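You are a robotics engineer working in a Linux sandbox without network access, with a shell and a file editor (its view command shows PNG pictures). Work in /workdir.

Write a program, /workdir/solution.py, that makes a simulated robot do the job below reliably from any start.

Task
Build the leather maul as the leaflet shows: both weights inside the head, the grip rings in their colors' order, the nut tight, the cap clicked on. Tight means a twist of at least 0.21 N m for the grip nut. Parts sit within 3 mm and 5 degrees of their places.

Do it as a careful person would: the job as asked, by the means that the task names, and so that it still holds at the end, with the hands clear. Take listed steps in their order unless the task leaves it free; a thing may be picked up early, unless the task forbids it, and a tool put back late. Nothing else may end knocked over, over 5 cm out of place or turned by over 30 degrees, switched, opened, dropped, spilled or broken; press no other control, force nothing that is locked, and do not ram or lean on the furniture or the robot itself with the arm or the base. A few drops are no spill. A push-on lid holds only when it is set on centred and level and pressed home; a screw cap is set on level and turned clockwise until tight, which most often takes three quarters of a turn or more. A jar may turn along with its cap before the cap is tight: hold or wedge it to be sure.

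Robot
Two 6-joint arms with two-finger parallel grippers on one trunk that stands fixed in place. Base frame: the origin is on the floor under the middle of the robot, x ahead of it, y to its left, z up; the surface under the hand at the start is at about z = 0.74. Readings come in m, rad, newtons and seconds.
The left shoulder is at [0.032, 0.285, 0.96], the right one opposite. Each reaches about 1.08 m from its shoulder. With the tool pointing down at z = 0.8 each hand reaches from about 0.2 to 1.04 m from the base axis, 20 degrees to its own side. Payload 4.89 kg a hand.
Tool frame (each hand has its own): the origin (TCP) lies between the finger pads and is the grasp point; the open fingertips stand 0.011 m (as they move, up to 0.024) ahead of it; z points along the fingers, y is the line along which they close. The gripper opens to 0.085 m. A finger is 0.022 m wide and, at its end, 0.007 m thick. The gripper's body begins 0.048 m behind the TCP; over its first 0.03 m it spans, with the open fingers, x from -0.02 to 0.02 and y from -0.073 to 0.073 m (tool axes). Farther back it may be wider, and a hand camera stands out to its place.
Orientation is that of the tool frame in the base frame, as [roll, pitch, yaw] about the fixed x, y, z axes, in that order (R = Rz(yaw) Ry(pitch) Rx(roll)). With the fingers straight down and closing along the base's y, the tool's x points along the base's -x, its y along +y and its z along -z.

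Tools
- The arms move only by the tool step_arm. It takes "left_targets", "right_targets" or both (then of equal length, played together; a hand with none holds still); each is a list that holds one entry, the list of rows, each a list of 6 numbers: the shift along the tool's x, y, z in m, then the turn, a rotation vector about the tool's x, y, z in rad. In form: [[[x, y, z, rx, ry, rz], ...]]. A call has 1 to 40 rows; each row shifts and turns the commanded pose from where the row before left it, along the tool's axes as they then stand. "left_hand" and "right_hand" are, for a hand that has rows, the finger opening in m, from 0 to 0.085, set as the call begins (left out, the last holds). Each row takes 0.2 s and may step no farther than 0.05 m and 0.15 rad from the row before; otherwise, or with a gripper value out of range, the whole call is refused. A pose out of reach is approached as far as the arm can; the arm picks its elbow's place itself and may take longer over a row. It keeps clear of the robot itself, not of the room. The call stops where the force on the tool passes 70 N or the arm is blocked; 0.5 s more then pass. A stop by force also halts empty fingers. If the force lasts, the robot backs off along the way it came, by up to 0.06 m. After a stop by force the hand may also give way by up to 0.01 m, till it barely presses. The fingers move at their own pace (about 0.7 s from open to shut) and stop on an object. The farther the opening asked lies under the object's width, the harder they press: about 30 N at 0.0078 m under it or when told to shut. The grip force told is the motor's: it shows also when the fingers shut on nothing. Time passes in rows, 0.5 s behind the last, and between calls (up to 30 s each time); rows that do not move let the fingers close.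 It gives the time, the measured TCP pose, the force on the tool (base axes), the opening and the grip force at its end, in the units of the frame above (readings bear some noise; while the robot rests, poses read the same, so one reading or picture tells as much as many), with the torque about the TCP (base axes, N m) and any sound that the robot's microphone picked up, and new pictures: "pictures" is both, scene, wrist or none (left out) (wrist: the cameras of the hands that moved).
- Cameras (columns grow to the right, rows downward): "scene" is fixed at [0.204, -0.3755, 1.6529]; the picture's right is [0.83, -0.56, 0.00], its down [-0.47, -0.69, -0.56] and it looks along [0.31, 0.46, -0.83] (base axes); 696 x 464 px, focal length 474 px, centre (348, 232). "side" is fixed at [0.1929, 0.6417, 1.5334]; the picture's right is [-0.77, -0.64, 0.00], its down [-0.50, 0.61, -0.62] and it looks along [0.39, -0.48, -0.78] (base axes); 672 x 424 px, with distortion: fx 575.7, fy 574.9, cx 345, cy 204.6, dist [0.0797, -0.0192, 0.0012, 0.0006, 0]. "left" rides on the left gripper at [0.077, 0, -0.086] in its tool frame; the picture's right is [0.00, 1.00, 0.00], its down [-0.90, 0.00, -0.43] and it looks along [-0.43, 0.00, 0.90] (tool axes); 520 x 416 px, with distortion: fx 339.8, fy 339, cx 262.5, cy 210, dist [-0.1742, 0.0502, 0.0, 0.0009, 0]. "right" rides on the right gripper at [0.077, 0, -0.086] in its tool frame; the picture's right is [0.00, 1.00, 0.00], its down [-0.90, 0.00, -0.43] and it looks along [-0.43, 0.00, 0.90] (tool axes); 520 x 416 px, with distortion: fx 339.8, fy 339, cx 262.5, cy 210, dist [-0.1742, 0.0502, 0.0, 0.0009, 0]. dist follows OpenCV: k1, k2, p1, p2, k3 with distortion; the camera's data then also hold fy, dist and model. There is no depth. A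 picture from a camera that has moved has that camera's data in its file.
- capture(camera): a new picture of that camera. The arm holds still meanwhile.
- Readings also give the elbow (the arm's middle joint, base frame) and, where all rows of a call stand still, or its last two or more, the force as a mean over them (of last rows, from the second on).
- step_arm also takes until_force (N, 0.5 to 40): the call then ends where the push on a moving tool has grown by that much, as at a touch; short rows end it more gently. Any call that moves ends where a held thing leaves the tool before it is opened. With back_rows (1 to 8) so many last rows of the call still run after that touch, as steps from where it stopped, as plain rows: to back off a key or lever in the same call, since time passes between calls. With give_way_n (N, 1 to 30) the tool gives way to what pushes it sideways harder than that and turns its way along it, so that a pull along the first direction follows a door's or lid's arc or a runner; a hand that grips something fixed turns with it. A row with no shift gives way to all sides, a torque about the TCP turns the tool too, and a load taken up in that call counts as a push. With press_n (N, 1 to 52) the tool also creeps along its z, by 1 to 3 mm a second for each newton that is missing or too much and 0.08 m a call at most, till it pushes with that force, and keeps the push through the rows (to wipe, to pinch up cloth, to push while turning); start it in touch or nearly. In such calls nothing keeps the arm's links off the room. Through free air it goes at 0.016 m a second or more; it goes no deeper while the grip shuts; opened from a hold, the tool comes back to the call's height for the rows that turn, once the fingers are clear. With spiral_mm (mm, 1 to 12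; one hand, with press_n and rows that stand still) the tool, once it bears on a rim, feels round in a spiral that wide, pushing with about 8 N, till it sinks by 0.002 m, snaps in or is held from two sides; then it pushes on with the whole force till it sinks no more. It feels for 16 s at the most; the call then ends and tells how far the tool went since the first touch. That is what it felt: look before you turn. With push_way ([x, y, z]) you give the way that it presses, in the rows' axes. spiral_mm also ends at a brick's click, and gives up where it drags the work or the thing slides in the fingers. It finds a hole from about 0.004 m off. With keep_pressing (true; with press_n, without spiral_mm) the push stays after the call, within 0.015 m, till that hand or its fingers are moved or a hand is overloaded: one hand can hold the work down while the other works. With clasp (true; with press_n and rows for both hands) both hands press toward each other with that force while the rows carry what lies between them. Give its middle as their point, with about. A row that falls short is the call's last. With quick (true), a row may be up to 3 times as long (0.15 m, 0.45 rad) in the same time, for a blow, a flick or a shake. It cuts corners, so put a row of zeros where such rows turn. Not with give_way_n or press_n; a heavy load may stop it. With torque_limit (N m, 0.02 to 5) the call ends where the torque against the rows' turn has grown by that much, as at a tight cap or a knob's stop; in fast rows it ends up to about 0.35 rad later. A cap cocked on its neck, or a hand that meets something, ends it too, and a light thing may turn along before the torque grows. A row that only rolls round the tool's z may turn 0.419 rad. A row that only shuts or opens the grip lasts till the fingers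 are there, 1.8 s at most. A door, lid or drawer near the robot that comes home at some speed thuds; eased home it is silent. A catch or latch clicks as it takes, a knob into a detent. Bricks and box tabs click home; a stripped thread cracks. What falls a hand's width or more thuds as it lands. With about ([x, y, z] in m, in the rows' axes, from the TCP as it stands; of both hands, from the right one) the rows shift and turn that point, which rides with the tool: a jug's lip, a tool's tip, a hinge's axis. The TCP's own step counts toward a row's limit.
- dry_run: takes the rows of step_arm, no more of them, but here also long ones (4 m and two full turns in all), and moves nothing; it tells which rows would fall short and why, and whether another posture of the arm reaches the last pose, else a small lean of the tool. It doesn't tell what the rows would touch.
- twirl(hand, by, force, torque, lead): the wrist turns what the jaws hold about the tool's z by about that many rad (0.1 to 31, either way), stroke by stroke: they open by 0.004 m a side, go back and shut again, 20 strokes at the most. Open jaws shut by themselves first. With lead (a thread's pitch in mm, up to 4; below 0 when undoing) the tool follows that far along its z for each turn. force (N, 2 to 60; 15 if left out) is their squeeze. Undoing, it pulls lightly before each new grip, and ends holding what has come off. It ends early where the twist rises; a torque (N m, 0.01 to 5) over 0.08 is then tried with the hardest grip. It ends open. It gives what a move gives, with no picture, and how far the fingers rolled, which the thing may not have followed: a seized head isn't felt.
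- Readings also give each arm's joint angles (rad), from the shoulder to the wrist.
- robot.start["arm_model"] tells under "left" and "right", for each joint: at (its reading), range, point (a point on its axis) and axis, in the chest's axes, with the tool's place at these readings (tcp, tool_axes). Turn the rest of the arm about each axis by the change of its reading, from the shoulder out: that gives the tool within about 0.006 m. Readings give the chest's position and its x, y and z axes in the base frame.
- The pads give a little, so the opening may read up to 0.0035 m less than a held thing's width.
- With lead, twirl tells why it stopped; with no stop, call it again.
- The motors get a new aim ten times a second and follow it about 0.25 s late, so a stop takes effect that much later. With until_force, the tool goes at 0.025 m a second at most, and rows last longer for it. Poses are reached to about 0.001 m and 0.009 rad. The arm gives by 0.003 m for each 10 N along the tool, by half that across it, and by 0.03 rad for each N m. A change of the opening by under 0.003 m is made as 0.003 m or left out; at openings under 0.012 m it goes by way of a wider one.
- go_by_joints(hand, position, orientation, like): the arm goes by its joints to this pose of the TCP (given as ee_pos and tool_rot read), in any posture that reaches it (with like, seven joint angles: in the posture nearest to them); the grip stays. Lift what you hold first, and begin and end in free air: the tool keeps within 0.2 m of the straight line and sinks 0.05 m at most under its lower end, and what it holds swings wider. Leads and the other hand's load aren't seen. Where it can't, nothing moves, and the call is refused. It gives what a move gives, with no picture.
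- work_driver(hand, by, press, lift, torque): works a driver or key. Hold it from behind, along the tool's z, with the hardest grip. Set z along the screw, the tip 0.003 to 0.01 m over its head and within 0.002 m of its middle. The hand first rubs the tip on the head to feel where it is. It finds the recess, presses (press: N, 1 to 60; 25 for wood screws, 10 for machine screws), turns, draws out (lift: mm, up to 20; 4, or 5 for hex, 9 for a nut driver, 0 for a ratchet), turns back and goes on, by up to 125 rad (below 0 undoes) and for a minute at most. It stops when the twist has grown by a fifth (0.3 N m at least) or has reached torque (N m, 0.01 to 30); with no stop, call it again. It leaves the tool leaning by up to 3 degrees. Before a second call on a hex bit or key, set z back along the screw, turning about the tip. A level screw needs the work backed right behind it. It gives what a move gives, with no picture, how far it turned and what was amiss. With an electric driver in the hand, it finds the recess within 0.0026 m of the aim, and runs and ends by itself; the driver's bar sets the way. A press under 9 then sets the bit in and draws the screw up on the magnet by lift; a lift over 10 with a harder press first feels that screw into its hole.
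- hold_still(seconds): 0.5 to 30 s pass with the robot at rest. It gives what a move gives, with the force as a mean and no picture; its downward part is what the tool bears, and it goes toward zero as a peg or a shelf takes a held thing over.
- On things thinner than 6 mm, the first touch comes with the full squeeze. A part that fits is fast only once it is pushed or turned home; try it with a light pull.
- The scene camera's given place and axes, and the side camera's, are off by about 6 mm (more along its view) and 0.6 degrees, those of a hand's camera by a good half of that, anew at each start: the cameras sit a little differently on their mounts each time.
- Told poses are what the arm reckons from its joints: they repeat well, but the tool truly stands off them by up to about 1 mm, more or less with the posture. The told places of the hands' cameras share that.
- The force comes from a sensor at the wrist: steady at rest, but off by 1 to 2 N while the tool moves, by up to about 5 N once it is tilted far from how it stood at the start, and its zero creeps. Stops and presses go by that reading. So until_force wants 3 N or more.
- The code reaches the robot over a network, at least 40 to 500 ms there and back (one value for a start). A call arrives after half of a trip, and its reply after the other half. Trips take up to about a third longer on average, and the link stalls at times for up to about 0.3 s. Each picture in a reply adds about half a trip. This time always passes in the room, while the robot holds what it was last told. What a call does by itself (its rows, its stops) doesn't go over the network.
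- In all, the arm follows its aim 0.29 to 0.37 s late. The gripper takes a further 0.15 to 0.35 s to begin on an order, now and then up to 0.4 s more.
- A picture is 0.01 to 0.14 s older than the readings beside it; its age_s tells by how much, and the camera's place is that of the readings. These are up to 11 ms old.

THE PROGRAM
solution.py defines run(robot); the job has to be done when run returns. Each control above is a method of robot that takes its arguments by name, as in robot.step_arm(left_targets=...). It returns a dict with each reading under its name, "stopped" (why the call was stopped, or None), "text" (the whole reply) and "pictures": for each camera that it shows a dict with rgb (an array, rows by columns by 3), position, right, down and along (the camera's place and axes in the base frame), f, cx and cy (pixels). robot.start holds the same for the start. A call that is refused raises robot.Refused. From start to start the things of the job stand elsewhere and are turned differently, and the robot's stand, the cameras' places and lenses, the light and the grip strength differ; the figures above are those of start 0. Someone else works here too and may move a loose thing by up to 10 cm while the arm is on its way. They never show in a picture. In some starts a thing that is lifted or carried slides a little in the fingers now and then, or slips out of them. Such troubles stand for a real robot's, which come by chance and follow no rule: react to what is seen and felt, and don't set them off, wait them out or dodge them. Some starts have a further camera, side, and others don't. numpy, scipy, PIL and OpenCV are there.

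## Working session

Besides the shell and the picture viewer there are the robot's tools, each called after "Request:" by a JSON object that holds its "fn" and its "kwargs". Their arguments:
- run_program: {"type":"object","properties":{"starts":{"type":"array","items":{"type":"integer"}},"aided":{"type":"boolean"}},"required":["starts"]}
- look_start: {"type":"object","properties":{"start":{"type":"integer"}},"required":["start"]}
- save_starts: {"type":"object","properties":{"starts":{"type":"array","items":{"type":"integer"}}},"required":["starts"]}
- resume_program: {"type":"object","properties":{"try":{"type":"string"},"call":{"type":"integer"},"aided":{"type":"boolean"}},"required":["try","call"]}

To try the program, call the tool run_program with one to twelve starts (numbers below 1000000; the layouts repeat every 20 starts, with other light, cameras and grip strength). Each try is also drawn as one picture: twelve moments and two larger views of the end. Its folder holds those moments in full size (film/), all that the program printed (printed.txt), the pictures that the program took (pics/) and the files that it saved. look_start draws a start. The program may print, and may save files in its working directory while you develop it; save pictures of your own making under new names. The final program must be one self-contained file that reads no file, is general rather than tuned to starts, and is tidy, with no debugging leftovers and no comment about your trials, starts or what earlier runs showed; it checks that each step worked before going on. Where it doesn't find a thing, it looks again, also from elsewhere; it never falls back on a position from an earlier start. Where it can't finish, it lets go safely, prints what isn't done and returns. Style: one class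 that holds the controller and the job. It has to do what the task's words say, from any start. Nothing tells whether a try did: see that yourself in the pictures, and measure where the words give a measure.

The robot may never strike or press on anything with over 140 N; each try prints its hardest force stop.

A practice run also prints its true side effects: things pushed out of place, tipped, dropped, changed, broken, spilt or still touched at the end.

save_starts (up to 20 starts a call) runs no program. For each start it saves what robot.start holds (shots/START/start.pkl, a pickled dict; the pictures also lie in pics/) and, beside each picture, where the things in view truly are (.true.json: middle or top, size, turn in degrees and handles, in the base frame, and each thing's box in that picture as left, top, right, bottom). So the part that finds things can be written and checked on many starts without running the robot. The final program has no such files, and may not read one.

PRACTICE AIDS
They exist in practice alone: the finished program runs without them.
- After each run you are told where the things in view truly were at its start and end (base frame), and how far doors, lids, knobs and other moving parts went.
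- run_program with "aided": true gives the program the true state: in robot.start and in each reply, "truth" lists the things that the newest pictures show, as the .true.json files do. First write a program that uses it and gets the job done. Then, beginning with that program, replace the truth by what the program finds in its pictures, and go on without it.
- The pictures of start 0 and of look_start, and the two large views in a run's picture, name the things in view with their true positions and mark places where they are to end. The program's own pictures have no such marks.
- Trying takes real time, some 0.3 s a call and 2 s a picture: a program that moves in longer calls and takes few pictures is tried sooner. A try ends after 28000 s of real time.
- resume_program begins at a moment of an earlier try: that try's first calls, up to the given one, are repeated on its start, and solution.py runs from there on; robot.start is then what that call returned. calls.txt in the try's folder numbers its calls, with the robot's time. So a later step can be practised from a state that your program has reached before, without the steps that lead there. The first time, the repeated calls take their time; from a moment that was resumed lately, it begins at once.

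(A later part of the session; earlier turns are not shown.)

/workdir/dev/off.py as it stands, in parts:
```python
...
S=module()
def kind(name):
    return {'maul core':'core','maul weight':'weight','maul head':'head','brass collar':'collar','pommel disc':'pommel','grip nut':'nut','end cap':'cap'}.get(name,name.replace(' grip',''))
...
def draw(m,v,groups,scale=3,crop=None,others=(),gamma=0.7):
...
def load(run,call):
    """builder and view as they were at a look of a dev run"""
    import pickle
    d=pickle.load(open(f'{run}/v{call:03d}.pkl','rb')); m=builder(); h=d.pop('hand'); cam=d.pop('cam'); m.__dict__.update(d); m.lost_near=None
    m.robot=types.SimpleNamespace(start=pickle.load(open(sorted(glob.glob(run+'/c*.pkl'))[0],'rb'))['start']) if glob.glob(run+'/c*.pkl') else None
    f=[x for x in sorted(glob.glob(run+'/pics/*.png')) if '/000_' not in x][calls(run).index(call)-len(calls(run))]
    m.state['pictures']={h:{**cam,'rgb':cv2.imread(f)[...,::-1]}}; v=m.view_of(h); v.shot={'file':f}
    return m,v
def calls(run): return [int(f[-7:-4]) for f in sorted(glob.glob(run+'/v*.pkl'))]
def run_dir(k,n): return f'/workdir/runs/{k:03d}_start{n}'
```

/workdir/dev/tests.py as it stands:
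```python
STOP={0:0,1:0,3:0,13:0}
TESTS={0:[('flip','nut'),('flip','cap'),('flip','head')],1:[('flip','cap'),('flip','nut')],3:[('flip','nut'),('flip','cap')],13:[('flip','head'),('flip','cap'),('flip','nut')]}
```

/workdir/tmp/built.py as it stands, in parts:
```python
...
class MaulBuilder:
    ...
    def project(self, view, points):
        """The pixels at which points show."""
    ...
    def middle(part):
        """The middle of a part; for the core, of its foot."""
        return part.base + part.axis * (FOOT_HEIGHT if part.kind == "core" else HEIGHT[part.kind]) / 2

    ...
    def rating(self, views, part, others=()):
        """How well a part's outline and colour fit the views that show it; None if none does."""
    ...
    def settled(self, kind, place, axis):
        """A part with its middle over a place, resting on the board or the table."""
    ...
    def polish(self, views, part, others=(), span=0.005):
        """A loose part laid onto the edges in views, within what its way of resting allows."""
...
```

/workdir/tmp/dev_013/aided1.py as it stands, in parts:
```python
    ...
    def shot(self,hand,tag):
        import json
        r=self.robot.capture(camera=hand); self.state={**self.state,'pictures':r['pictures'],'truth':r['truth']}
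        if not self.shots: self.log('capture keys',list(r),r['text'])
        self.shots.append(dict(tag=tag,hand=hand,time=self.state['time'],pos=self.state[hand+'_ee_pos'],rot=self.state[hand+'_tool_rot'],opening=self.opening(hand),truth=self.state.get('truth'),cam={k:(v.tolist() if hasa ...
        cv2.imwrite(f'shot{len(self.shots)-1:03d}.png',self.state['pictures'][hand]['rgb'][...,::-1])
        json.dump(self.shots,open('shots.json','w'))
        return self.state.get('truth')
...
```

Request:
{"fn": "run_program", "kwargs": {"starts": [80,81,83,93], "aided": true}}

```text
start 80: the program ran to its end; ended at 322 s after 68 calls; force stops 0; side effects: none; picture: runs/017_start80/film.png
truly, at the start (base frame, m): maul core middle [0.495, -0.071, 0.863], turned -81.0 degrees; maul weight middle [0.554, 0.135, 0.762], turned -6.0 degrees; maul weight middle [0.539, 0.306, 0.762], turned -35.0 degrees; maul head middle [0.542, 0.423, 0.782], turned 48.0 degrees; brass collar middle [0.585, 0.063, 0.757], turned 27.0 degrees; black grip ring middle [0.741, 0.043, 0.759], turned -75.0 degrees; brown grip ring middle [0.58, -0.229, 0.759], turned -127.0 degrees; cream grip ring middle [0.751, -0.228, 0.759], turned -105.0 degrees; red grip ring middle [0.557, 0.187, 0.759], turned 98.0 degrees; red grip ring middle [0.71, -0.149, 0.759], turned 24.0 degrees; cream grip ring middle [0.585, -0.091, 0.759], turned -90.0 degrees; brown grip ring middle [0.657, 0.073, 0.759], turned -118.0 degrees; black grip ring middle [0.578, -0.29, 0.759], turned -72.0 degrees; pommel disc middle [0.742, 0.098, 0.757], turned 88.0 degrees; grip nut middle [0.659, 0.156, 0.759], turned 159.0 degrees; end cap middle [0.594, 0.274, 0.76], turned -129.0 degrees
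truly, at the end (base frame, m): maul core middle [0.495, -0.071, 0.863], turned -81.0 degrees; maul weight middle [0.554, 0.135, 0.762], turned -6.0 degrees; maul weight middle [0.539, 0.306, 0.762], turned -35.0 degrees; maul head middle [0.542, 0.423, 0.782], turned 48.0 degrees; brass collar middle [0.585, 0.063, 0.757], turned 27.0 degrees; black grip ring middle [0.741, 0.043, 0.759], turned -75.0 degrees; brown grip ring middle [0.58, -0.229, 0.759], turned -127.0 degrees; cream grip ring middle [0.751, -0.228, 0.759], turned -105.0 degrees; red grip ring middle [0.557, 0.187, 0.759], turned 98.0 degrees; red grip ring middle [0.71, -0.149, 0.759], turned 24.0 degrees; cream grip ring middle [0.585, -0.091, 0.759], turned -90.0 degrees; brown grip ring middle [0.657, 0.073, 0.759], turned -118.0 degrees; black grip ring middle [0.578, -0.29, 0.759], turned -71.0 degrees; pommel disc middle [0.742, 0.098, 0.757], turned 88.0 degrees; grip nut middle [0.669, 0.434, 0.759], turned 120.0 degrees; end cap middle [0.594, 0.274, 0.76], turned -128.0 degrees
built 0 tight False t 322 cpu 159 top 0.7523; 24:FLIP nut; 32:set down nut; 46:set down nut; 52:search ['nut']; 56:found [0. 0. 1.] 0.79; 56:FLIP cap; 62:gone ['cap']; 62:TROUBLE the cap is no longer where it was; 63:FLIP head; 67:gone ['head']; 67:TROUBLE the head is no longer where it was

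start 81: the program ran to its end; ended at 274 s after 62 calls; force stops 0; side effects: none; picture: runs/017_start81/film.png
truly, at the start (base frame, m): maul core middle [0.511, 0.051, 0.863], turned -177.0 degrees; maul weight middle [0.525, -0.036, 0.762], turned 103.0 degrees; maul weight middle [0.495, 0.255, 0.762], turned 173.0 degrees; maul head middle [0.564, 0.355, 0.782], turned 68.0 degrees; brass collar middle [0.671, 0.198, 0.757], turned -169.0 degrees; black grip ring middle [0.596, 0.076, 0.759], turned -25.0 degrees; brown grip ring middle [0.552, -0.361, 0.759], turned 102.0 degrees; cream grip ring middle [0.696, -0.359, 0.759], turned -151.0 degrees; red grip ring middle [0.567, -0.155, 0.759], turned 76.0 degrees; red grip ring middle [0.649, -0.243, 0.759], turned 165.0 degrees; cream grip ring middle [0.519, -0.092, 0.759], turned -99.0 degrees; brown grip ring middle [0.754, -0.11, 0.759], turned 30.0 degrees; black grip ring middle [0.612, -0.303, 0.759], turned 149.0 degrees; pommel disc middle [0.709, 0.104, 0.757], turned -64.0 degrees; grip nut middle [0.663, 0.256, 0.759], turned -48.0 degrees; end cap middle [0.744, 0.011, 0.76], turned -141.0 degrees
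truly, at the end (base frame, m): maul core middle [0.511, 0.051, 0.863], turned -177.0 degrees; maul weight middle [0.525, -0.036, 0.762], turned 103.0 degrees; maul weight middle [0.495, 0.255, 0.762], turned 173.0 degrees; maul head middle [0.564, 0.355, 0.782], turned 68.0 degrees; brass collar middle [0.671, 0.198, 0.757], turned -169.0 degrees; black grip ring middle [0.596, 0.076, 0.759], turned -25.0 degrees; brown grip ring middle [0.552, -0.361, 0.759], turned 102.0 degrees; cream grip ring middle [0.696, -0.359, 0.759], turned -151.0 degrees; red grip ring middle [0.567, -0.155, 0.759], turned 76.0 degrees; red grip ring middle [0.649, -0.243, 0.759], turned 165.0 degrees; cream grip ring middle [0.519, -0.092, 0.759], turned -99.0 degrees; brown grip ring middle [0.754, -0.11, 0.759], turned 30.0 degrees; black grip ring middle [0.612, -0.303, 0.759], turned 149.0 degrees; pommel disc middle [0.709, 0.104, 0.757], turned -64.0 degrees; grip nut middle [0.654, -0.092, 0.759], turned -150.0 degrees; end cap middle [0.744, 0.011, 0.76], turned -141.0 degrees
built 0 tight False t 274 cpu 91 top 0.7524; 23:FLIP cap; 29:gone ['cap']; 29:TROUBLE the cap is no longer where it was; 30:FLIP nut; 38:set down nut; 52:set down nut; 58:search ['nut', 'cap']; 62:found [0. 0. 1.] 0.79

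start 83: the program ran to its end; ended at 277 s after 62 calls; force stops 0; side effects: none; picture: runs/017_start83/film.png
truly, at the start (base frame, m): maul core middle [0.605, 0.075, 0.863], turned -47.0 degrees; maul weight middle [0.572, 0.181, 0.762], turned -69.0 degrees; maul weight middle [0.593, 0.262, 0.762], turned 115.0 degrees; maul head middle [0.666, 0.341, 0.782], turned 158.0 degrees; brass collar middle [0.73, 0.109, 0.757], turned -28.0 degrees; black grip ring middle [0.691, -0.02, 0.759], turned -111.0 degrees; brown grip ring middle [0.583, -0.291, 0.759], turned 100.0 degrees; cream grip ring middle [0.762, -0.255, 0.759], turned 107.0 degrees; red grip ring middle [0.607, -0.1, 0.759], turned -161.0 degrees; red grip ring middle [0.783, -0.326, 0.759], turned -91.0 degrees; cream grip ring middle [0.603, -0.01, 0.759], turned 179.0 degrees; brown grip ring middle [0.707, 0.04, 0.759], turned -73.0 degrees; black grip ring middle [0.593, -0.2, 0.759], turned 12.0 degrees; pommel disc middle [0.71, 0.255, 0.757], turned -90.0 degrees; grip nut middle [0.816, 0.17, 0.759], turned 59.0 degrees; end cap middle [0.82, 0.253, 0.76], turned -153.0 degrees
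truly, at the end (base frame, m): maul core middle [0.605, 0.075, 0.863], turned -47.0 degrees; maul weight middle [0.572, 0.181, 0.762], turned -69.0 degrees; maul weight middle [0.593, 0.262, 0.762], turned 115.0 degrees; maul head middle [0.666, 0.341, 0.782], turned 158.0 degrees; brass collar middle [0.73, 0.109, 0.757], turned -28.0 degrees; black grip ring middle [0.691, -0.02, 0.759], turned -111.0 degrees; brown grip ring middle [0.583, -0.291, 0.759], turned 100.0 degrees; cream grip ring middle [0.762, -0.255, 0.759], turned 107.0 degrees; red grip ring middle [0.607, -0.1, 0.759], turned -161.0 degrees; red grip ring middle [0.783, -0.326, 0.759], turned -91.0 degrees; cream grip ring middle [0.603, -0.01, 0.759], turned 179.0 degrees; brown grip ring middle [0.707, 0.04, 0.759], turned -73.0 degrees; black grip ring middle [0.593, -0.2, 0.759], turned 12.0 degrees; pommel disc middle [0.71, 0.255, 0.757], turned -90.0 degrees; grip nut middle [0.721, -0.128, 0.759], turned -64.0 degrees; end cap middle [0.82, 0.253, 0.76], turned -153.0 degrees
built 0 tight False t 276 cpu 106 top 0.7522; 23:FLIP nut; 31:set down nut; 44:set down nut; 50:search ['nut']; 55:found [0. 0. 1.] 0.77; 55:FLIP cap; 61:gone ['cap']; 61:TROUBLE the cap is no longer where it was

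start 93: the program ran to its end; ended at 532 s after 117 calls; force stops 0; side effects: none; picture: runs/017_start93/film.png
truly, at the start (base frame, m): maul core middle [0.621, 0.032, 0.863], turned 46.0 degrees; maul weight middle [0.632, 0.118, 0.762], turned 122.0 degrees; maul weight middle [0.599, 0.24, 0.762], turned 88.0 degrees; maul head middle [0.593, 0.307, 0.782], turned 50.0 degrees; brass collar middle [0.854, -0.113, 0.757], turned 156.0 degrees; black grip ring middle [0.82, -0.035, 0.759], turned 130.0 degrees; brown grip ring middle [0.622, -0.332, 0.759], turned -133.0 degrees; cream grip ring middle [0.79, -0.328, 0.759], turned -163.0 degrees; red grip ring middle [0.662, -0.081, 0.759], turned -149.0 degrees; red grip ring middle [0.774, -0.192, 0.759], turned -73.0 degrees; cream grip ring middle [0.621, -0.139, 0.759], turned -164.0 degrees; brown grip ring middle [0.833, -0.176, 0.759], turned 80.0 degrees; black grip ring middle [0.691, -0.224, 0.759], turned -10.0 degrees; pommel disc middle [0.846, 0.241, 0.757], turned -110.0 degrees; grip nut middle [0.706, 0.022, 0.759], turned 32.0 degrees; end cap middle [0.823, 0.069, 0.76], turned 152.0 degrees
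truly, at the end (base frame, m): maul core middle [0.621, 0.032, 0.863], turned 46.0 degrees; maul weight middle [0.632, 0.118, 0.762], turned 122.0 degrees; maul weight middle [0.599, 0.24, 0.762], turned 88.0 degrees; maul head middle [0.593, 0.307, 0.782], turned 50.0 degrees; brass collar middle [0.854, -0.113, 0.757], turned 156.0 degrees; black grip ring middle [0.82, -0.035, 0.759], turned 130.0 degrees; brown grip ring middle [0.622, -0.332, 0.759], turned -133.0 degrees; cream grip ring middle [0.79, -0.328, 0.759], turned -163.0 degrees; red grip ring middle [0.662, -0.081, 0.759], turned -149.0 degrees; red grip ring middle [0.774, -0.192, 0.759], turned -73.0 degrees; cream grip ring middle [0.621, -0.139, 0.759], turned -164.0 degrees; brown grip ring middle [0.833, -0.176, 0.759], turned 80.0 degrees; black grip ring middle [0.691, -0.224, 0.759], turned -10.0 degrees; pommel disc middle [0.846, 0.241, 0.757], turned -110.0 degrees; grip nut middle [0.706, 0.022, 0.759], turned 33.0 degrees; end cap middle [0.745, 0.195, 0.763], turned 108.0 degrees
built 0 tight False t 532 cpu 334 top 0.7523; 24:FLIP head; 28:gone ['head']; 28:TROUBLE the head is no longer where it was; 29:FLIP cap; 37:set down cap; 51:set down cap; 65:set down cap; 79:set down cap; 85:search ['head', 'brown ring', 'cream ring', 'cap']; 106:found [0. 0. 1.] 0.55; 106:FLIP nut; 114:set down nut; 116:TROUBLE the nut slipped out of the fingers
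```

```bash
cd /workdir && grep -E 'review|stock|=====' runs/017_start80/log.txt | cut -c1-200; echo; grep -E 'review|stock|=====|!!' runs/017_start93/log.txt | cut -c1-250; cat > tmp/fl2.py <<'E'
import sys; sys.path.insert(0,'/workdir/dev')
from off import *
ims=[]
for n,cs,k in ((80,(54,56),'nut'),(81,(60,62),'nut'),(83,(53,55),'nut')):
    run=run_dir(17,n)
    for c in cs:
        m,v=load(run,c); T=[t for t in m.state['truth'] if kind(t['name'])==k][0]; p=m.settled(k,np.array(T['centre']),S.UP); q=m.settled(k,np.array(T['centre']),-S.UP)
        print(n,c,T['tilt'],[m.rating([v],m.polish([v],x)) for x in (p,q)])
        px=m.project(v,m.middle(p)); im=draw(m,v,[],scale=6); x,y=(px*6).astype(int); ims.append(im[y-140:y+140,x-140:x+140])
cv2.imwrite('tmp/a.png',np.hstack(ims))
E
OMP_NUM_THREADS=1 python3 tmp/fl2.py
```

```text
[18 38s] stock 8 views 12 s missing [] ['core [ 0.495 -0.071  0.752] [0. 0. 1.] 0.55']
[24 86s] stock 8 views 7 s missing [] ['core [ 0.495 -0.071  0.752] [0. 0. 1.] 0.56']
[25 96s] ===== pick nut right [-15. -35.] [0.6595 0.1563 0.7673] [-0. -0. -1.]
[28 135s] review nut 0.3870962521834675 err [ 3.9 -0.6  0.8] tilt 180.0/0
[30 140s] review nut 0.3225677844233661 err [-1.4  0.6  0.8] tilt 180.0/0
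[39 169s] ===== pick nut left [105.  35.] [0.6732 0.1967 0.7662] [-0.2614  0.9652  0.    ]
[42 184s] review nut 0.45870053532922267 err [ 1.  -3.4  0.2] tilt 89.9/90
[44 189s] review nut 0.537250225583337 err [ 1.8 -3.8 -0.1] tilt 90.1/90
[56 226s] stock 2 views 1 s missing [] ['nut [0.67  0.434 0.752] [0. 0. 1.] 0.79']
[57 232s] ===== pick cap left [  0. -35.] [0.5947 0.2744 0.7683] [-0. -0. -1.]
[60 268s] review cap 0.5618223135952439 err [-4.2  0.4  0.3] tilt 180.0/0
[62 273s] review cap 0.099737838922568 err [-4.2  0.4  0.3] tilt 180.0/0
[64 279s] ===== pick head left [ 0. 35.] [0.5428 0.4229 0.8123] [-0. -0. -1.]
[67 320s] review head 0.0953480843812324 err [ 0.8 -0.1  0.3] tilt 180.0/0

[18 36s] stock 8 views 28 s missing ['brown ring', 'cream ring'] ['core [0.621 0.031 0.752] [0. 0. 1.] 0.53']
[24 90s] stock 8 views 10 s missing ['brown ring', 'cream ring'] ['core [0.621 0.031 0.752] [0. 0. 1.] 0.53']
[24 90s] !! FLIP head
[25 104s] ===== pick head left [15. 35.] [0.5935 0.3061 0.8123] [-0. -0. -1.]
[28 146s] !! gone ['head']
[28 146s] review head 0.08099144805714037 err [ 0.5 -0.9  0.3] tilt 180.0/0
[28 146s] !! TROUBLE the head is no longer where it was
[29 148s] !! FLIP cap
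[30 150s] ===== pick cap left [-15. -35.] [0.8248 0.068  0.7683] [-0. -0. -1.]
[33 194s] review cap 0.6139991816171929 err [-3.7  1.   0.3] tilt 180.0/0
[35 198s] review cap 0.28829464768311636 err [-5.   2.2  0.3] tilt 180.0/0
[37 201s] !! set down cap
[44 229s] ===== pick cap left [75. 20.] [0.7796 0.1577 0.7633] [-0.2601 -0.9656  0.    ]
[47 270s] review cap 0.5213057845252645 err [-1.6 -4.2  0.2] tilt 90.1/90
[49 274s] review cap 0.4766913028357191 err [-1.7 -3.3  0.1] tilt 90.1/90
[51 277s] !! set down cap
[58 303s] ===== pick cap left [45. 20.] [0.7433 0.1987 0.7633] [-0.7075 -0.7067  0.    ]
[61 318s] review cap 0.5066505413016216 err [-1.1 -0.6  0.2] tilt 90.2/90
[63 322s] review cap 0.444767059297196 err [-2.8 -2.6  0.1] tilt 89.9/90
[65 325s] !! set down cap
[72 351s] ===== pick cap left [45. 20.] [0.7871 0.1584 0.7633] [-0.709  -0.7052  0.    ]
[75 369s] review cap 0.5836271736228985 err [-2.7 -1.9  0.2] tilt 90.0/90
[77 373s] review cap 0.4020008868997085 err [-3.5 -2.9  0.1] tilt 89.9/90
[79 376s] !! set down cap
[85 396s] !! search ['head', 'brown ring', 'cream ring', 'cap']
[89 404s] stock 2 views 7 s missing ['brown ring', 'cream ring'] ['head [0.594 0.306 0.752] [0. 0. 1.] 0.74', 'cap [0.744 0.195 0.752] [0. 0. 1.] 0.55']
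[106 446s] stock 10 views 22 s missing [] ['brown ring [ 0.619 -0.343  0.74 ] [0. 0. 1.] 0.64', 'cream ring [ 0.791 -0.333  0.747] [-0.   -0.21  0.98] 0.45']
[106 446s] !! found [0. 0. 1.] 0.55
[106 446s] !! FLIP nut
[107 477s] ===== pick nut left [30. 35.] [0.7067 0.021  0.7673] [-0. -0. -1.]
[110 519s] review nut 0.6563756216604166 err [0.3 0.2 0.8] tilt 180.0/0
[112 524s] review nut 0.5716254251774107 err [0.2 0.1 0.8] tilt 180.0/0
[114 527s] !! set down nut
[116 531s] !! TROUBLE the nut slipped out of the fingers
80 54 180 [np.float64(0.7879797581749481), np.float64(0.6824419027405484)]
80 56 180 [np.float64(0.7821056494593223), np.float64(0.6666898500765569)]
81 60 180 [np.float64(0.7900432497915002), np.float64(0.7157433808970344)]
81 62 180 [np.float64(0.7912626502098129), np.float64(0.6616544744432569)]
83 53 180 [np.float64(0.7738993486963992), np.float64(0.7044876681405661)]
83 55 180 [np.float64(0.7762310024748086), np.float64(0.6590308965575418)]
```

View /workdir/tmp/a.png

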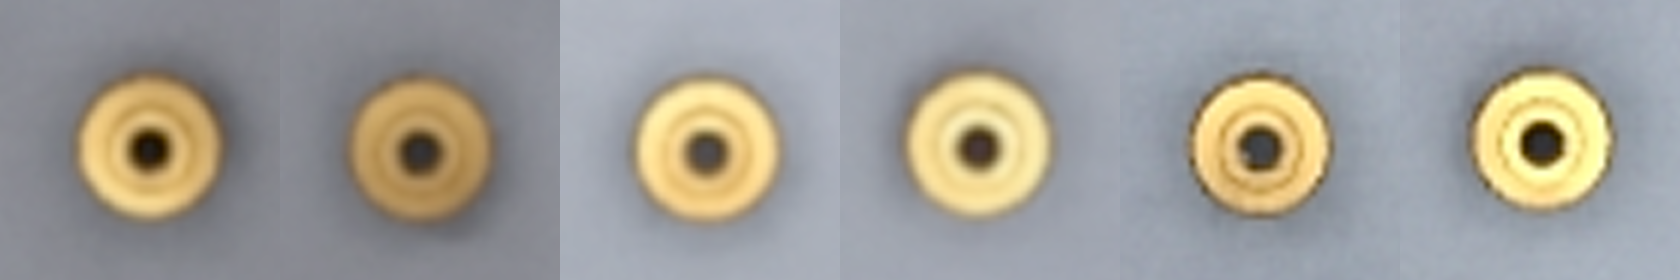

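```bash
cd /workdir && head -24 runs/017_start93/log.txt | cut -c1-170; cat > tmp/s93.py <<'E'
import sys; sys.path.insert(0,'/workdir/dev')
from off import *
run=run_dir(17,93); cs=calls(run); ims=[]
ref,_=load(run,cs[8]); print(ref.board,ref.board_tint)
for c in cs[:8]:
    m,v=load(run,c); im=cv2.imread(v.shot['file']); cs_,_=cv2.findContours(v.board.astype(np.uint8),cv2.RETR_LIST,cv2.CHAIN_APPROX_NONE); cv2.drawContours(im,cs_,-1,(0,0,255),1); print(c,v.hand,v.tint,v.board.mean()); ims.append(cv2.resize(im,None,fx=.8,fy=.8))
cv2.imwrite('tmp/a.png',np.vstack([np.hstack(ims[:4]),np.hstack(ims[4:])]))
E
OMP_NUM_THREADS=1 python3 tmp/s93.py
```

```text
[1 2s]     r 5  [ 0.5001 -0.4698  1.0689  0.0004  0.    ] F [0.3, 0.0, -0.2] op 0.0852 0.1 
[2 5s]     l 11  [ 0.8094  0.3454  1.0517 -1.3975  0.26  ] F [-0.3, -1.3, 0.3] op 0.0852 0.0 
[4 8s]     l 4  [ 0.6888  0.3451  1.052  -1.3975  0.26  ] F [-0.3, -0.7, 0.2] op 0.0852 0.1 
[6 12s]     l 12  [0.7488 0.2904 1.0516 0.0001 0.264 ] F [-0.6, 0.0, 0.7] op 0.0852 0.1 
[8 16s]     l 12  [0.8093 0.2908 1.0524 1.3982 0.262 ] F [-0.2, 0.5, 0.7] op 0.0852 0.1 
[10 20s]     l 11  [ 0.4994  0.4695  1.0671  0.0015 -0.008 ] F [0.3, -0.4, 0.0] op 0.0852 0.0 
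[11 24s]     r 12  [0.6469 0.0138 1.0519 1.3984 0.265 ] F [0.1, 0.2, 0.3] op 0.0852 0.0 
[13 26s]     r 2  [0.6891 0.0168 1.0523 1.3964 0.264 ] F [-0.3, 0.0, 0.3] op 0.0852 0.0 
[15 31s]     r 13  [ 0.6741  0.0646  1.0526 -0.0015  0.26  ] F [0.0, -0.4, 0.2] op 0.0852 0.0 
[17 35s]     r 11  [ 0.728   0.0644  1.0524 -1.3962  0.258 ] F [0.1, -0.3, -0.7] op 0.0852 0.2 
[18 36s] stock 8 views 28 s missing ['brown ring', 'cream ring'] ['core [0.621 0.031 0.752] [0. 0. 1.] 0.53']
[19 70s]     r 13  [ 0.4974 -0.469   1.0676 -0.0076 -0.002 ] F [0.6, -0.1, -0.3] op 0.0852 0.0 
[20 73s]     l 8  [ 0.7259  0.2123  1.0283 -0.0036 -0.001 ] F [0.1, -0.1, 0.1] op 0.0196 0.0 
[21 82s]     l 40 {'until_force': 8} [ 0.7265  0.2112  0.8321 -0.0036  0.007 ] F [0.1, -0.1, 0.4] op 0.0196 0.0 
[22 84s]     l 4 {'until_force': 8} [ 0.7265  0.2111  0.8125 -0.0036  0.007 ] F [0.0, 0.0, 0.5] op 0.0196 0.2 
[23 88s]     l 24 {'until_force': 4} [ 0.7267  0.2111  0.7764 -0.0036  0.    ] F [0.0, 0.0, 1.1] op 0.0196 0.0 stopped in row 15 (left hand): the force on the tool change
[24 90s]     l 6  [ 0.7262  0.212   1.0289 -0.0036 -0.002 ] F [0.1, 0.1, -0.2] op 0.0196 0.1 
[24 90s] board top 0.75228 [0.746 0.082] [0.1636 0.3758]
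[24 90s] stock 8 views 10 s missing ['brown ring', 'cream ring'] ['core [0.621 0.031 0.752] [0. 0. 1.] 0.53']
[24 90s] !! FLIP head
[25 104s]     l 8  [ 0.4986  0.4693  1.07    0.0036 -0.005 ] F [-0.1, 0.2, 0.3] op 0.0196 0.0 
[25 104s] ===== pick head left [15. 35.] [0.5935 0.3061 0.8123] [-0. -0. -1.]
[26 136s]     l 6  [0.5999 0.3071 1.0294 0.2607 0.615 ] F [-0.9, 0.5, 2.0] op 0.0696 0.1 
[27 145s]     l 39 {'until_force': 8} [0.6019 0.3079 0.8355 0.2613 0.607 ] F [-1.0, 0.2, 2.6] op 0.0696 0.1 
namespace(top=np.float64(0.75228), centre=array([0.75, 0.08]), axes=array([[ 1., -0.],
       [ 0.,  1.]]), half=array([0.16, 0.38])) {'left': array([4.72, 0.01, 0.04], dtype=float32), 'right': array([4.86, 0.03, 0.05], dtype=float32)}
3 left [4.7  0.02 0.04] 0.29439256656804735
5 left [4.8  0.01 0.04] 0.2981277736686391
7 left [4.77 0.01 0.04] 0.41091438609467457
9 left [4.81 0.01 0.04] 0.3569156804733728
12 right [4.87 0.02 0.05] 0.37945173816568045
14 right [4.86 0.02 0.05] 0.4008644600591716
16 right [4.83 0.03 0.05] 0.42181490384615383
18 right [4.86 0.03 0.05] 0.41186667899408286
```

View /workdir/tmp/a.png

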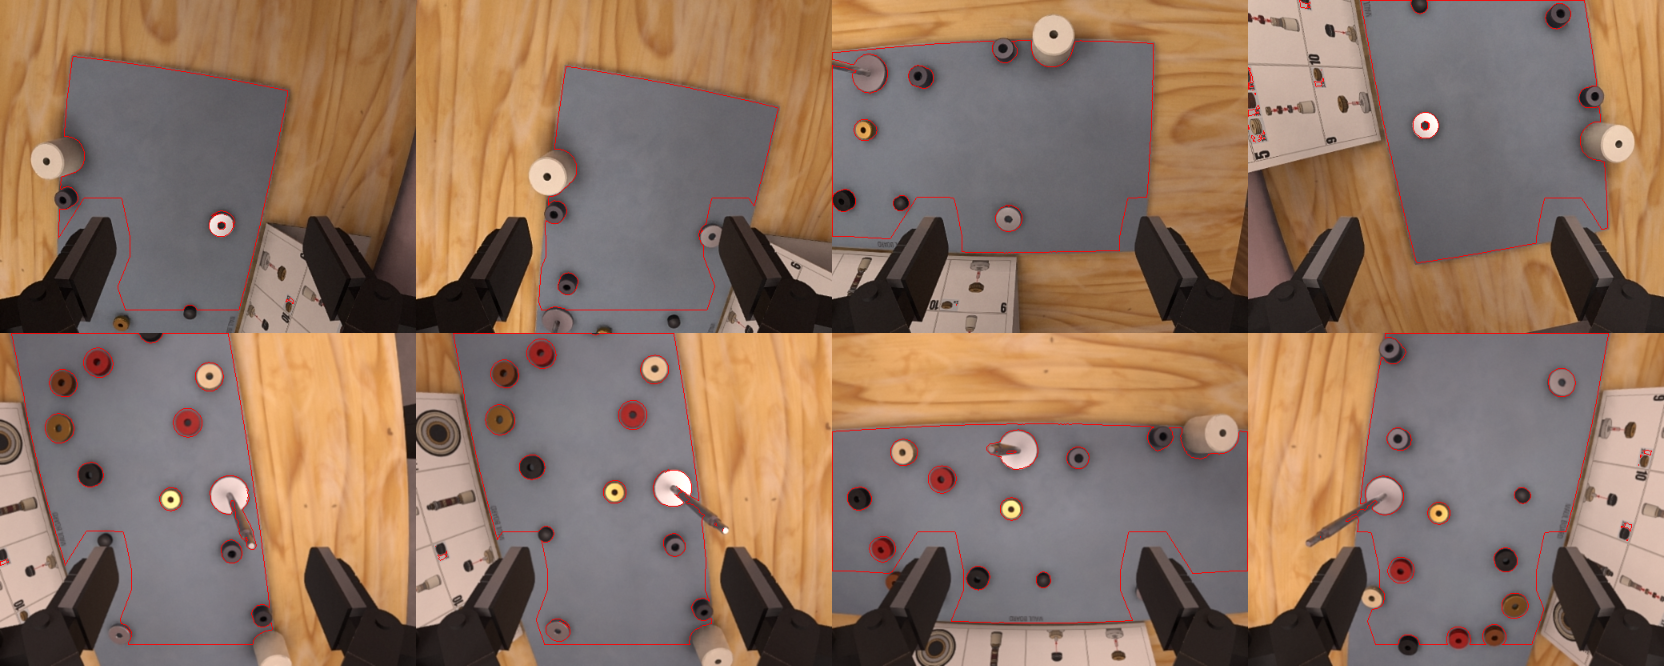

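```bash
cd /workdir; ls; wc -l dev/p*.py; cat dev/mk.sh; cat dev/p0_head.py
```

```text
dev
pics
runs
shots
solution.py
start0
tmp
  129 dev/p0_head.py
  295 dev/p1_motion.py
  282 dev/p2_vision.py
  272 dev/p3_find.py
  166 dev/p4_look.py
  153 dev/p5_plan.py
  310 dev/p6_job.py
 1607 total
#!/bin/sh
# usage: mk.sh dev [resume.pkl] | final
cd /workdir; cat dev/p[0-9]_*.py > solution.py
if [ "$1" = dev ]; then cat dev/wrap.py dev/tests.py >> solution.py; echo "RESUME='$2'" >> solution.py; fi
python3 -c "import ast;ast.parse(open('/workdir/solution.py').read())"
"""Builds the leather maul: weights, head, collar, grip rings, pommel disc, nut and cap."""

import re
from collections import Counter
from contextlib import suppress
from functools import cache
from types import SimpleNamespace

import cv2
import numpy as np
from numpy.lib.stride_tricks import sliding_window_view
from scipy import ndimage
from scipy.optimize import least_squares
from scipy.spatial.distance import cdist
from scipy.spatial.transform import Rotation

AHEAD, LEFT, UP = np.eye(3)
HANDS = ("left", "right")
SIDE = {"left": 1.0, "right": -1.0}

ORDER = ("weight", "weight", "head", "collar",
         "black ring", "brown ring", "cream ring", "red ring",
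         "red ring", "cream ring", "brown ring", "black ring",
         "pommel", "nut", "cap")

# The section of each kind of part as (radius, height) in mm, from its underside round to its top.
RING = ((5.4, 0), (16.85, 0.1), (16.85, 13.2), (5.4, 13.33))
SECTIONS = {
    "core": ((0, 0), (28, 0), (28, 7.2), (27.2, 8), (5, 8), (5, 190), (4, 192), (4, 201), (3, 202),
             (3, 221), (2.2, 222), (0, 222)),
    "weight": ((5.4, 0.9), (6.3, 0), (14, 0), (14.9, 0.9), (14.9, 19.1), (14, 20), (6.3, 20), (5.4, 19.1)),
    "head": ((16, 0), (26, 0), (27.8, 1.8), (25.5, 58.2), (23.5, 60), (5.3, 60)),
    "collar": ((6.1, 0), (19.1, 0), (19.8, 0.7), (19.8, 9.2), (19.1, 10), (6.1, 10)),
    "black ring": RING,
    "brown ring": RING,
    "cream ring": RING,
    "red ring": RING,
    "pommel": ((6.2, 0), (18.8, 0), (19.3, 0.5), (19.2, 8.8), (18.4, 10), (6.2, 10)),
    "nut": ((4.6, 0), (9, 0), (13.8, 5), (13.9, 13.8), (12.9, 15), (4.6, 15)),
    "cap": ((3, 0), (10.4, 0), (10.9, 0.5), (11, 10.1), (9.4, 12.9), (6, 15.1), (0, 16)),
}
# How plainly a corner of a section shows where both its sides face the camera, by its index.
CREASES = {
    "core": {3: 0.5, 10: 0.5},
    "weight": {0: 0.7, 1: 1.0, 2: 0.7, 3: 0.7, 4: 0.7, 5: 0.7, 6: 1.0, 7: 0.7},
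    "head": {0: 1.0, 1: 0.3, 4: 0.3, 5: 1.0},
    "collar": {0: 1.0, 1: 0.4, 4: 0.4, 5: 1.0},
    "black ring": {0: 0.4, 1: 0.1, 2: 0.1, 3: 0.4},
    "brown ring": {0: 1.0, 1: 0.4, 2: 0.4, 3: 1.0},
    "cream ring": {0: 1.0, 1: 0.4, 2: 0.4, 3: 1.0},
    "red ring": {0: 1.0, 1: 0.4, 2: 0.4, 3: 1.0},
    "pommel": {0: 1.0, 1: 0.5, 4: 0.5, 5: 1.0},
    "nut": {0: 1.0, 1: 0.5, 4: 0.5, 5: 1.0},
    "cap": {0: 0.4},
}
# Colours are logs of green, of red over green and of blue over green: the board's, how far it varies
# within one camera, and the range of each kind's against the board's.
BOARD_TINT = np.array([4.9, -0.03, 0.07])
BOARD_SPREAD = np.array([0.5, 0.07, 0.09])
BRASS = ((-1.0, 0.05, -0.9), (0.75, 0.55, -0.35))
BRIGHT_STEEL = ((-0.8, 0.0, -0.15), (0.8, 0.24, -0.03))
COLOURS = {
    "core": BRIGHT_STEEL,
    "weight": ((-0.8, 0.08, -0.04), (0.3, 0.17, 0.04)),
    "head": ((0.1, 0.05, -0.2), (0.85, 0.16, -0.09)),
    "collar": BRASS,
    "black ring": ((-1.8, 0.08, -0.16), (-0.8, 0.2, -0.04)),
    "brown ring": ((-1.3, 0.54, -0.7), (-0.4, 0.68, -0.42)),
    "cream ring": ((-0.2, 0.1, -0.36), (0.55, 0.25, -0.26)),
    "red ring": ((-1.7, 1.0, -0.2), (-0.8, 1.45, -0.08)),
    "pommel": BRIGHT_STEEL,
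    "nut": BRASS,
    "cap": ((-1.4, 0.05, -0.1), (-0.25, 0.15, -0.02)),
}
ONE_WAY_UP = ("core", "head", "nut", "cap")
RADIUS = {kind: max(r for r, _ in section) / 1000 for kind, section in SECTIONS.items()}
HEIGHT = {kind: max(h for _, h in section) / 1000 for kind, section in SECTIONS.items()}
FOOT_HEIGHT = 0.008
ROD_RADIUS = 0.005
HEAVY = ("weight", "head", "collar")
GRIP_HEIGHT = {"core": 0.052, "head": 0.033, "cap": 0.004}
THREAD_TOP = 0.2035
THREAD_END = 0.1947
THREAD_LEAD_MM = 1.25
CAP_DEPTH = 0.0085
NUT_TORQUE = 0.33
LEAST_TWIST = 0.23

TABLE_HEIGHT = 0.74
BOARD_THICKNESS = 0.012
LEAFLET_LEAN = np.radians(25)
WALL_BEHIND = 0.18

TILE = 56

MAX_OPENING = 0.085
MIN_GAP = 0.006
PLAY = 0.014
HOLD_OPENING = 0.072
MAX_SLIDE = 0.05
ATTEMPTS = 7
YAWS = np.radians(np.arange(-195, 196, 15))
PALM_EDGE = np.array([0.02, 0.0, -0.048])
BOX_CORNERS = np.array(list(np.ndindex(2, 2, 2)), bool)
HAND_BALLS = np.array([[0, 0, 0, 0.04], [0, 0.035, -0.055, 0.045], [0, -0.035, -0.055, 0.045],
                       [0, 0, -0.1, 0.06], [0.083, 0, -0.098, 0.025]])


class Trouble(Exception):
    """A step did not work; the text says which."""


class MaulBuilder:
    """The controller and the job.

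    A hand's pose is (x, y, z, yaw, lean). The fingers always close level; lean is 0 with the
    fingers straight down and grows as the hand tips over with its camera going up.
    A part has a kind, a base (the middle of its underside) and an axis.
    """

    def __init__(self, robot):
        self.robot, self.state = robot, robot.start
        self.eye = {hand: (robot.start["pictures"][hand]["position"] - self.tool(hand)[0]) @ self.tool(hand)[1]
                    for hand in HANDS}
        self.mount, self.board_tint, self.sightings = {}, {}, []
        self.board = SimpleNamespace(top=TABLE_HEIGHT + BOARD_THICKNESS)
        self.core, self.parts, self.held, self.lost_near = None, [], {}, None
        self.built, self.nut_height, self.tight = 0, THREAD_TOP, False
```

```bash
cd /workdir; cat dev/p4_look.py
```

```text
    # --------------------------------------------------------- looking round

    def look(self, hand):
        """A new view from a hand's camera."""
        self.command(hand, np.zeros((1, 6)), pictures="wrist")
        return self.view_of(hand)

    def on_board(self, ahead, left):
        """The point of the board's plane that lies so far from its middle."""
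        return np.r_[self.board.centre + self.board.axes @ [ahead, left], self.board.top]

    def hands_for(self, place):
        """Both hands, the one on a place's side of the board first."""
        return HANDS if place[1] > self.board.centre[1] else HANDS[::-1]

    def look_round(self, outlooks):
        """Views from over places, each given with the hand's yaw in degrees."""
        views = []
        for place, yaw in outlooks:
            hand = self.hands_for(place)[0]
            self.park(self.other(hand))
            for share in (1.0, 0.9, 0.8):
                pose = np.r_[share * place[:2], self.board.top + 0.3, np.radians([yaw, 15])]
                found = self.route(hand, pose, MAX_OPENING, self.obstacles())
                if found and not self.move(hand, found[0], MAX_OPENING):
                    views.append(self.look(hand))
                    break
        return views

    def board_outlooks(self):
        length = self.board.half[1]
        return [(self.on_board(ahead, side * share * length), side * yaw) for side in (1, -1)
                for ahead, share, yaw in ((0.06, 0.6, -80), (-0.06, 0.6, -80), (0.0, 0.4, 0), (0.06, 0.4, 80))]

    def table_outlooks(self):
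        depth, length = self.board.half
        return [(self.on_board(ahead, side * left), side * yaw) for side in (-1, 1)
                for ahead, left, yaw in ((0.0, length + 0.15, -80), (-depth - 0.08, length, -40),
                                         (-depth - 0.1, 0.1, 0))]

    def survey(self):
        """Finds the board, how the hands' cameras sit, and the parts."""
        try:
            self.find_board([self.view_of(hand) for hand in HANDS])
        except Trouble:
            self.board_tint.clear()
            self.board.centre, self.board.axes, self.board.half = np.array([0.7, 0.0]), np.eye(2), np.array([0.2, 0.5])
            self.find_board(self.look_round(self.board_outlooks()))
        views = self.look_round(self.board_outlooks())
        self.first_sightings(views)
        self.map_out(views)
        self.feel_board()
        self.map_out(views)

    def map_out(self, views):
        """Works out the cameras' mounts, the board's outline and the parts' places anew from views."""
        for hand in HANDS:
            self.calibrate(hand)
        self.find_board(views)
        self.core, self.parts = None, []
        self.take_stock(views, self.missing())
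        for sighting in self.sightings:
            sighting.part = next((part for part in self.parts if part.kind == sighting.part.kind
                                  and self.overlap(part, sighting.part)), sighting.part)

    def feel_board(self):
        """Measures the board's height with a light touch of the fingertips."""
        for spot in self.free_spots(0.02)[:4]:
            hand = self.hands_for(spot)[0]
            self.park(self.other(hand))
            pose = np.r_[spot + 0.06 * UP, 0.0, 0.0]
            found = self.route(hand, pose, 0.02, self.obstacles())
            if found and not self.move(hand, found[0][:-1], 0.02):
                touched = (not self.feel(hand, [pose], force=8)
                           and self.move(hand, [self.shifted(pose, -0.07 * UP)], step=0.003, until_force=4))
                top = self.pose(hand)[2] - self.reach(self.opening(hand))
                self.rise(hand)
                if touched and top < self.board.top + 0.005:
                    self.board.top = top
                    return

    def free_spots(self, radius, away_from=None):
        """Places on the board for a thing of a radius, the roomiest and handiest first."""
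        depth, length = self.board.half - radius - 0.015
        spots = np.array([self.on_board(ahead, left) for ahead in np.arange(-depth, 0.3 * depth, 0.01)
                          for left in np.arange(-length, length, 0.01)])
        room = np.full(len(spots), 0.08)
        for body in self.bodies():
            points = self.part_points(body)
            tall = 0.08 if points[:, 2].max() > self.board.top + 0.1 else 0.0
            room = np.minimum(room, cdist(spots[:, :2], points[:, :2]).min(axis=1) - radius - tall)
        merit = room - 0.1 * np.linalg.norm(spots - self.on_board(-0.05, 0.0), axis=1)
        chosen = [] if away_from is None else [away_from]
        for index in np.argsort(-merit):
            if room[index] > 0.015 and all(np.linalg.norm(spots[index] - spot) > 0.05 for spot in chosen):
                chosen.append(spots[index])
        return chosen[away_from is not None:]

    def missing(self):
        """The kinds that are still needed and whose places aren't known."""
        wanted = Counter(ORDER[self.built:]) - Counter(part.kind for part in self.parts)
        return [*wanted.elements(), *(["core"] if self.core is None else [])]

    def forget(self, part):
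        self.parts = [other for other in self.parts if other is not part]
        if part is self.core:
            self.core = None

    def review(self, view, target=None):
        """Sets right the loose parts that a view shows and forgets those that are gone; tells if target is there."""
        there = True
        for part in [*self.parts, *([self.core] if target is self.core is not None else [])]:
            others, eye = self.bodies(part), self.camera(view)[0]
            steep = np.linalg.norm((eye - part.base)[:2]) < 1.2 * (eye - part.base)[2]
            if part is not target and not (steep and self.outline(view, [part], others).share > 0.9):
                continue
            seen = self.polish([view], part, others)
            rating = self.rating([view], seen, others)
            if rating is None:
                continue
            if rating > (0.42 if part is not target else 0.27):
                self.note_sighting(view, part, seen)
                part.base, part.axis = seen.base, seen.axis
            elif rating < 0.15 or part is target:
                self.forget(part)
                self.lost_near, there = part.base, there and part is not target
        return there

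    def search(self):
        """Looks for what is missing: on the rod, near where it was last, over the board, then over the table."""
        rounds, near, views = [self.board_outlooks(), self.table_outlooks()], self.lost_near, []
        if near is not None:
            rounds.insert(0, [(near, -50), (near, 50)])
        if self.core is not None and ORDER[self.built] in self.missing():
            if near is None or np.linalg.norm((near - self.core.base)[:2]) < 0.04:
                self.look_on_rod()
        for outlooks in rounds:
            for view in self.look_round(outlooks):
                self.review(view)
                views.append(view)
            self.lost_near = None
            if not self.take_stock(views, self.missing()):
                return

    def look_on_rod(self):
        """Sees whether the next part has slid down the rod to its seat by itself."""
        view, kind, seat = self.find_maul(), ORDER[self.built], self.seat(self.built)
        height, score = self.height_on_rod(view, kind, seat - HEIGHT[kind] - 0.004, HEIGHT["core"])
        part = self.part(kind, self.on_rod(height))
        if score > 0.45 and abs(height - seat) < 0.6 * HEIGHT[kind] and self.colour_fit(view, part) > 0.45:
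            if kind == "cap":
                self.enter(part)
            else:
                self.built += 1

    def find_maul(self):
        """Makes sure of where the maul stands, looking from round its last place; gives the view that shows it."""
        inward = LEFT * np.sign(self.board.centre[1] - self.core.base[1])
        for aside in (0.1 * inward, -0.1 * inward, -0.12 * AHEAD):
            for view in self.look_round([(self.core.base + aside, 0)]):
                if self.fit_maul(view):
                    return view
        if not self.built:
            self.lost_near, self.core = self.core.base, None
        raise Trouble("the maul no longer stands where it stood")
```

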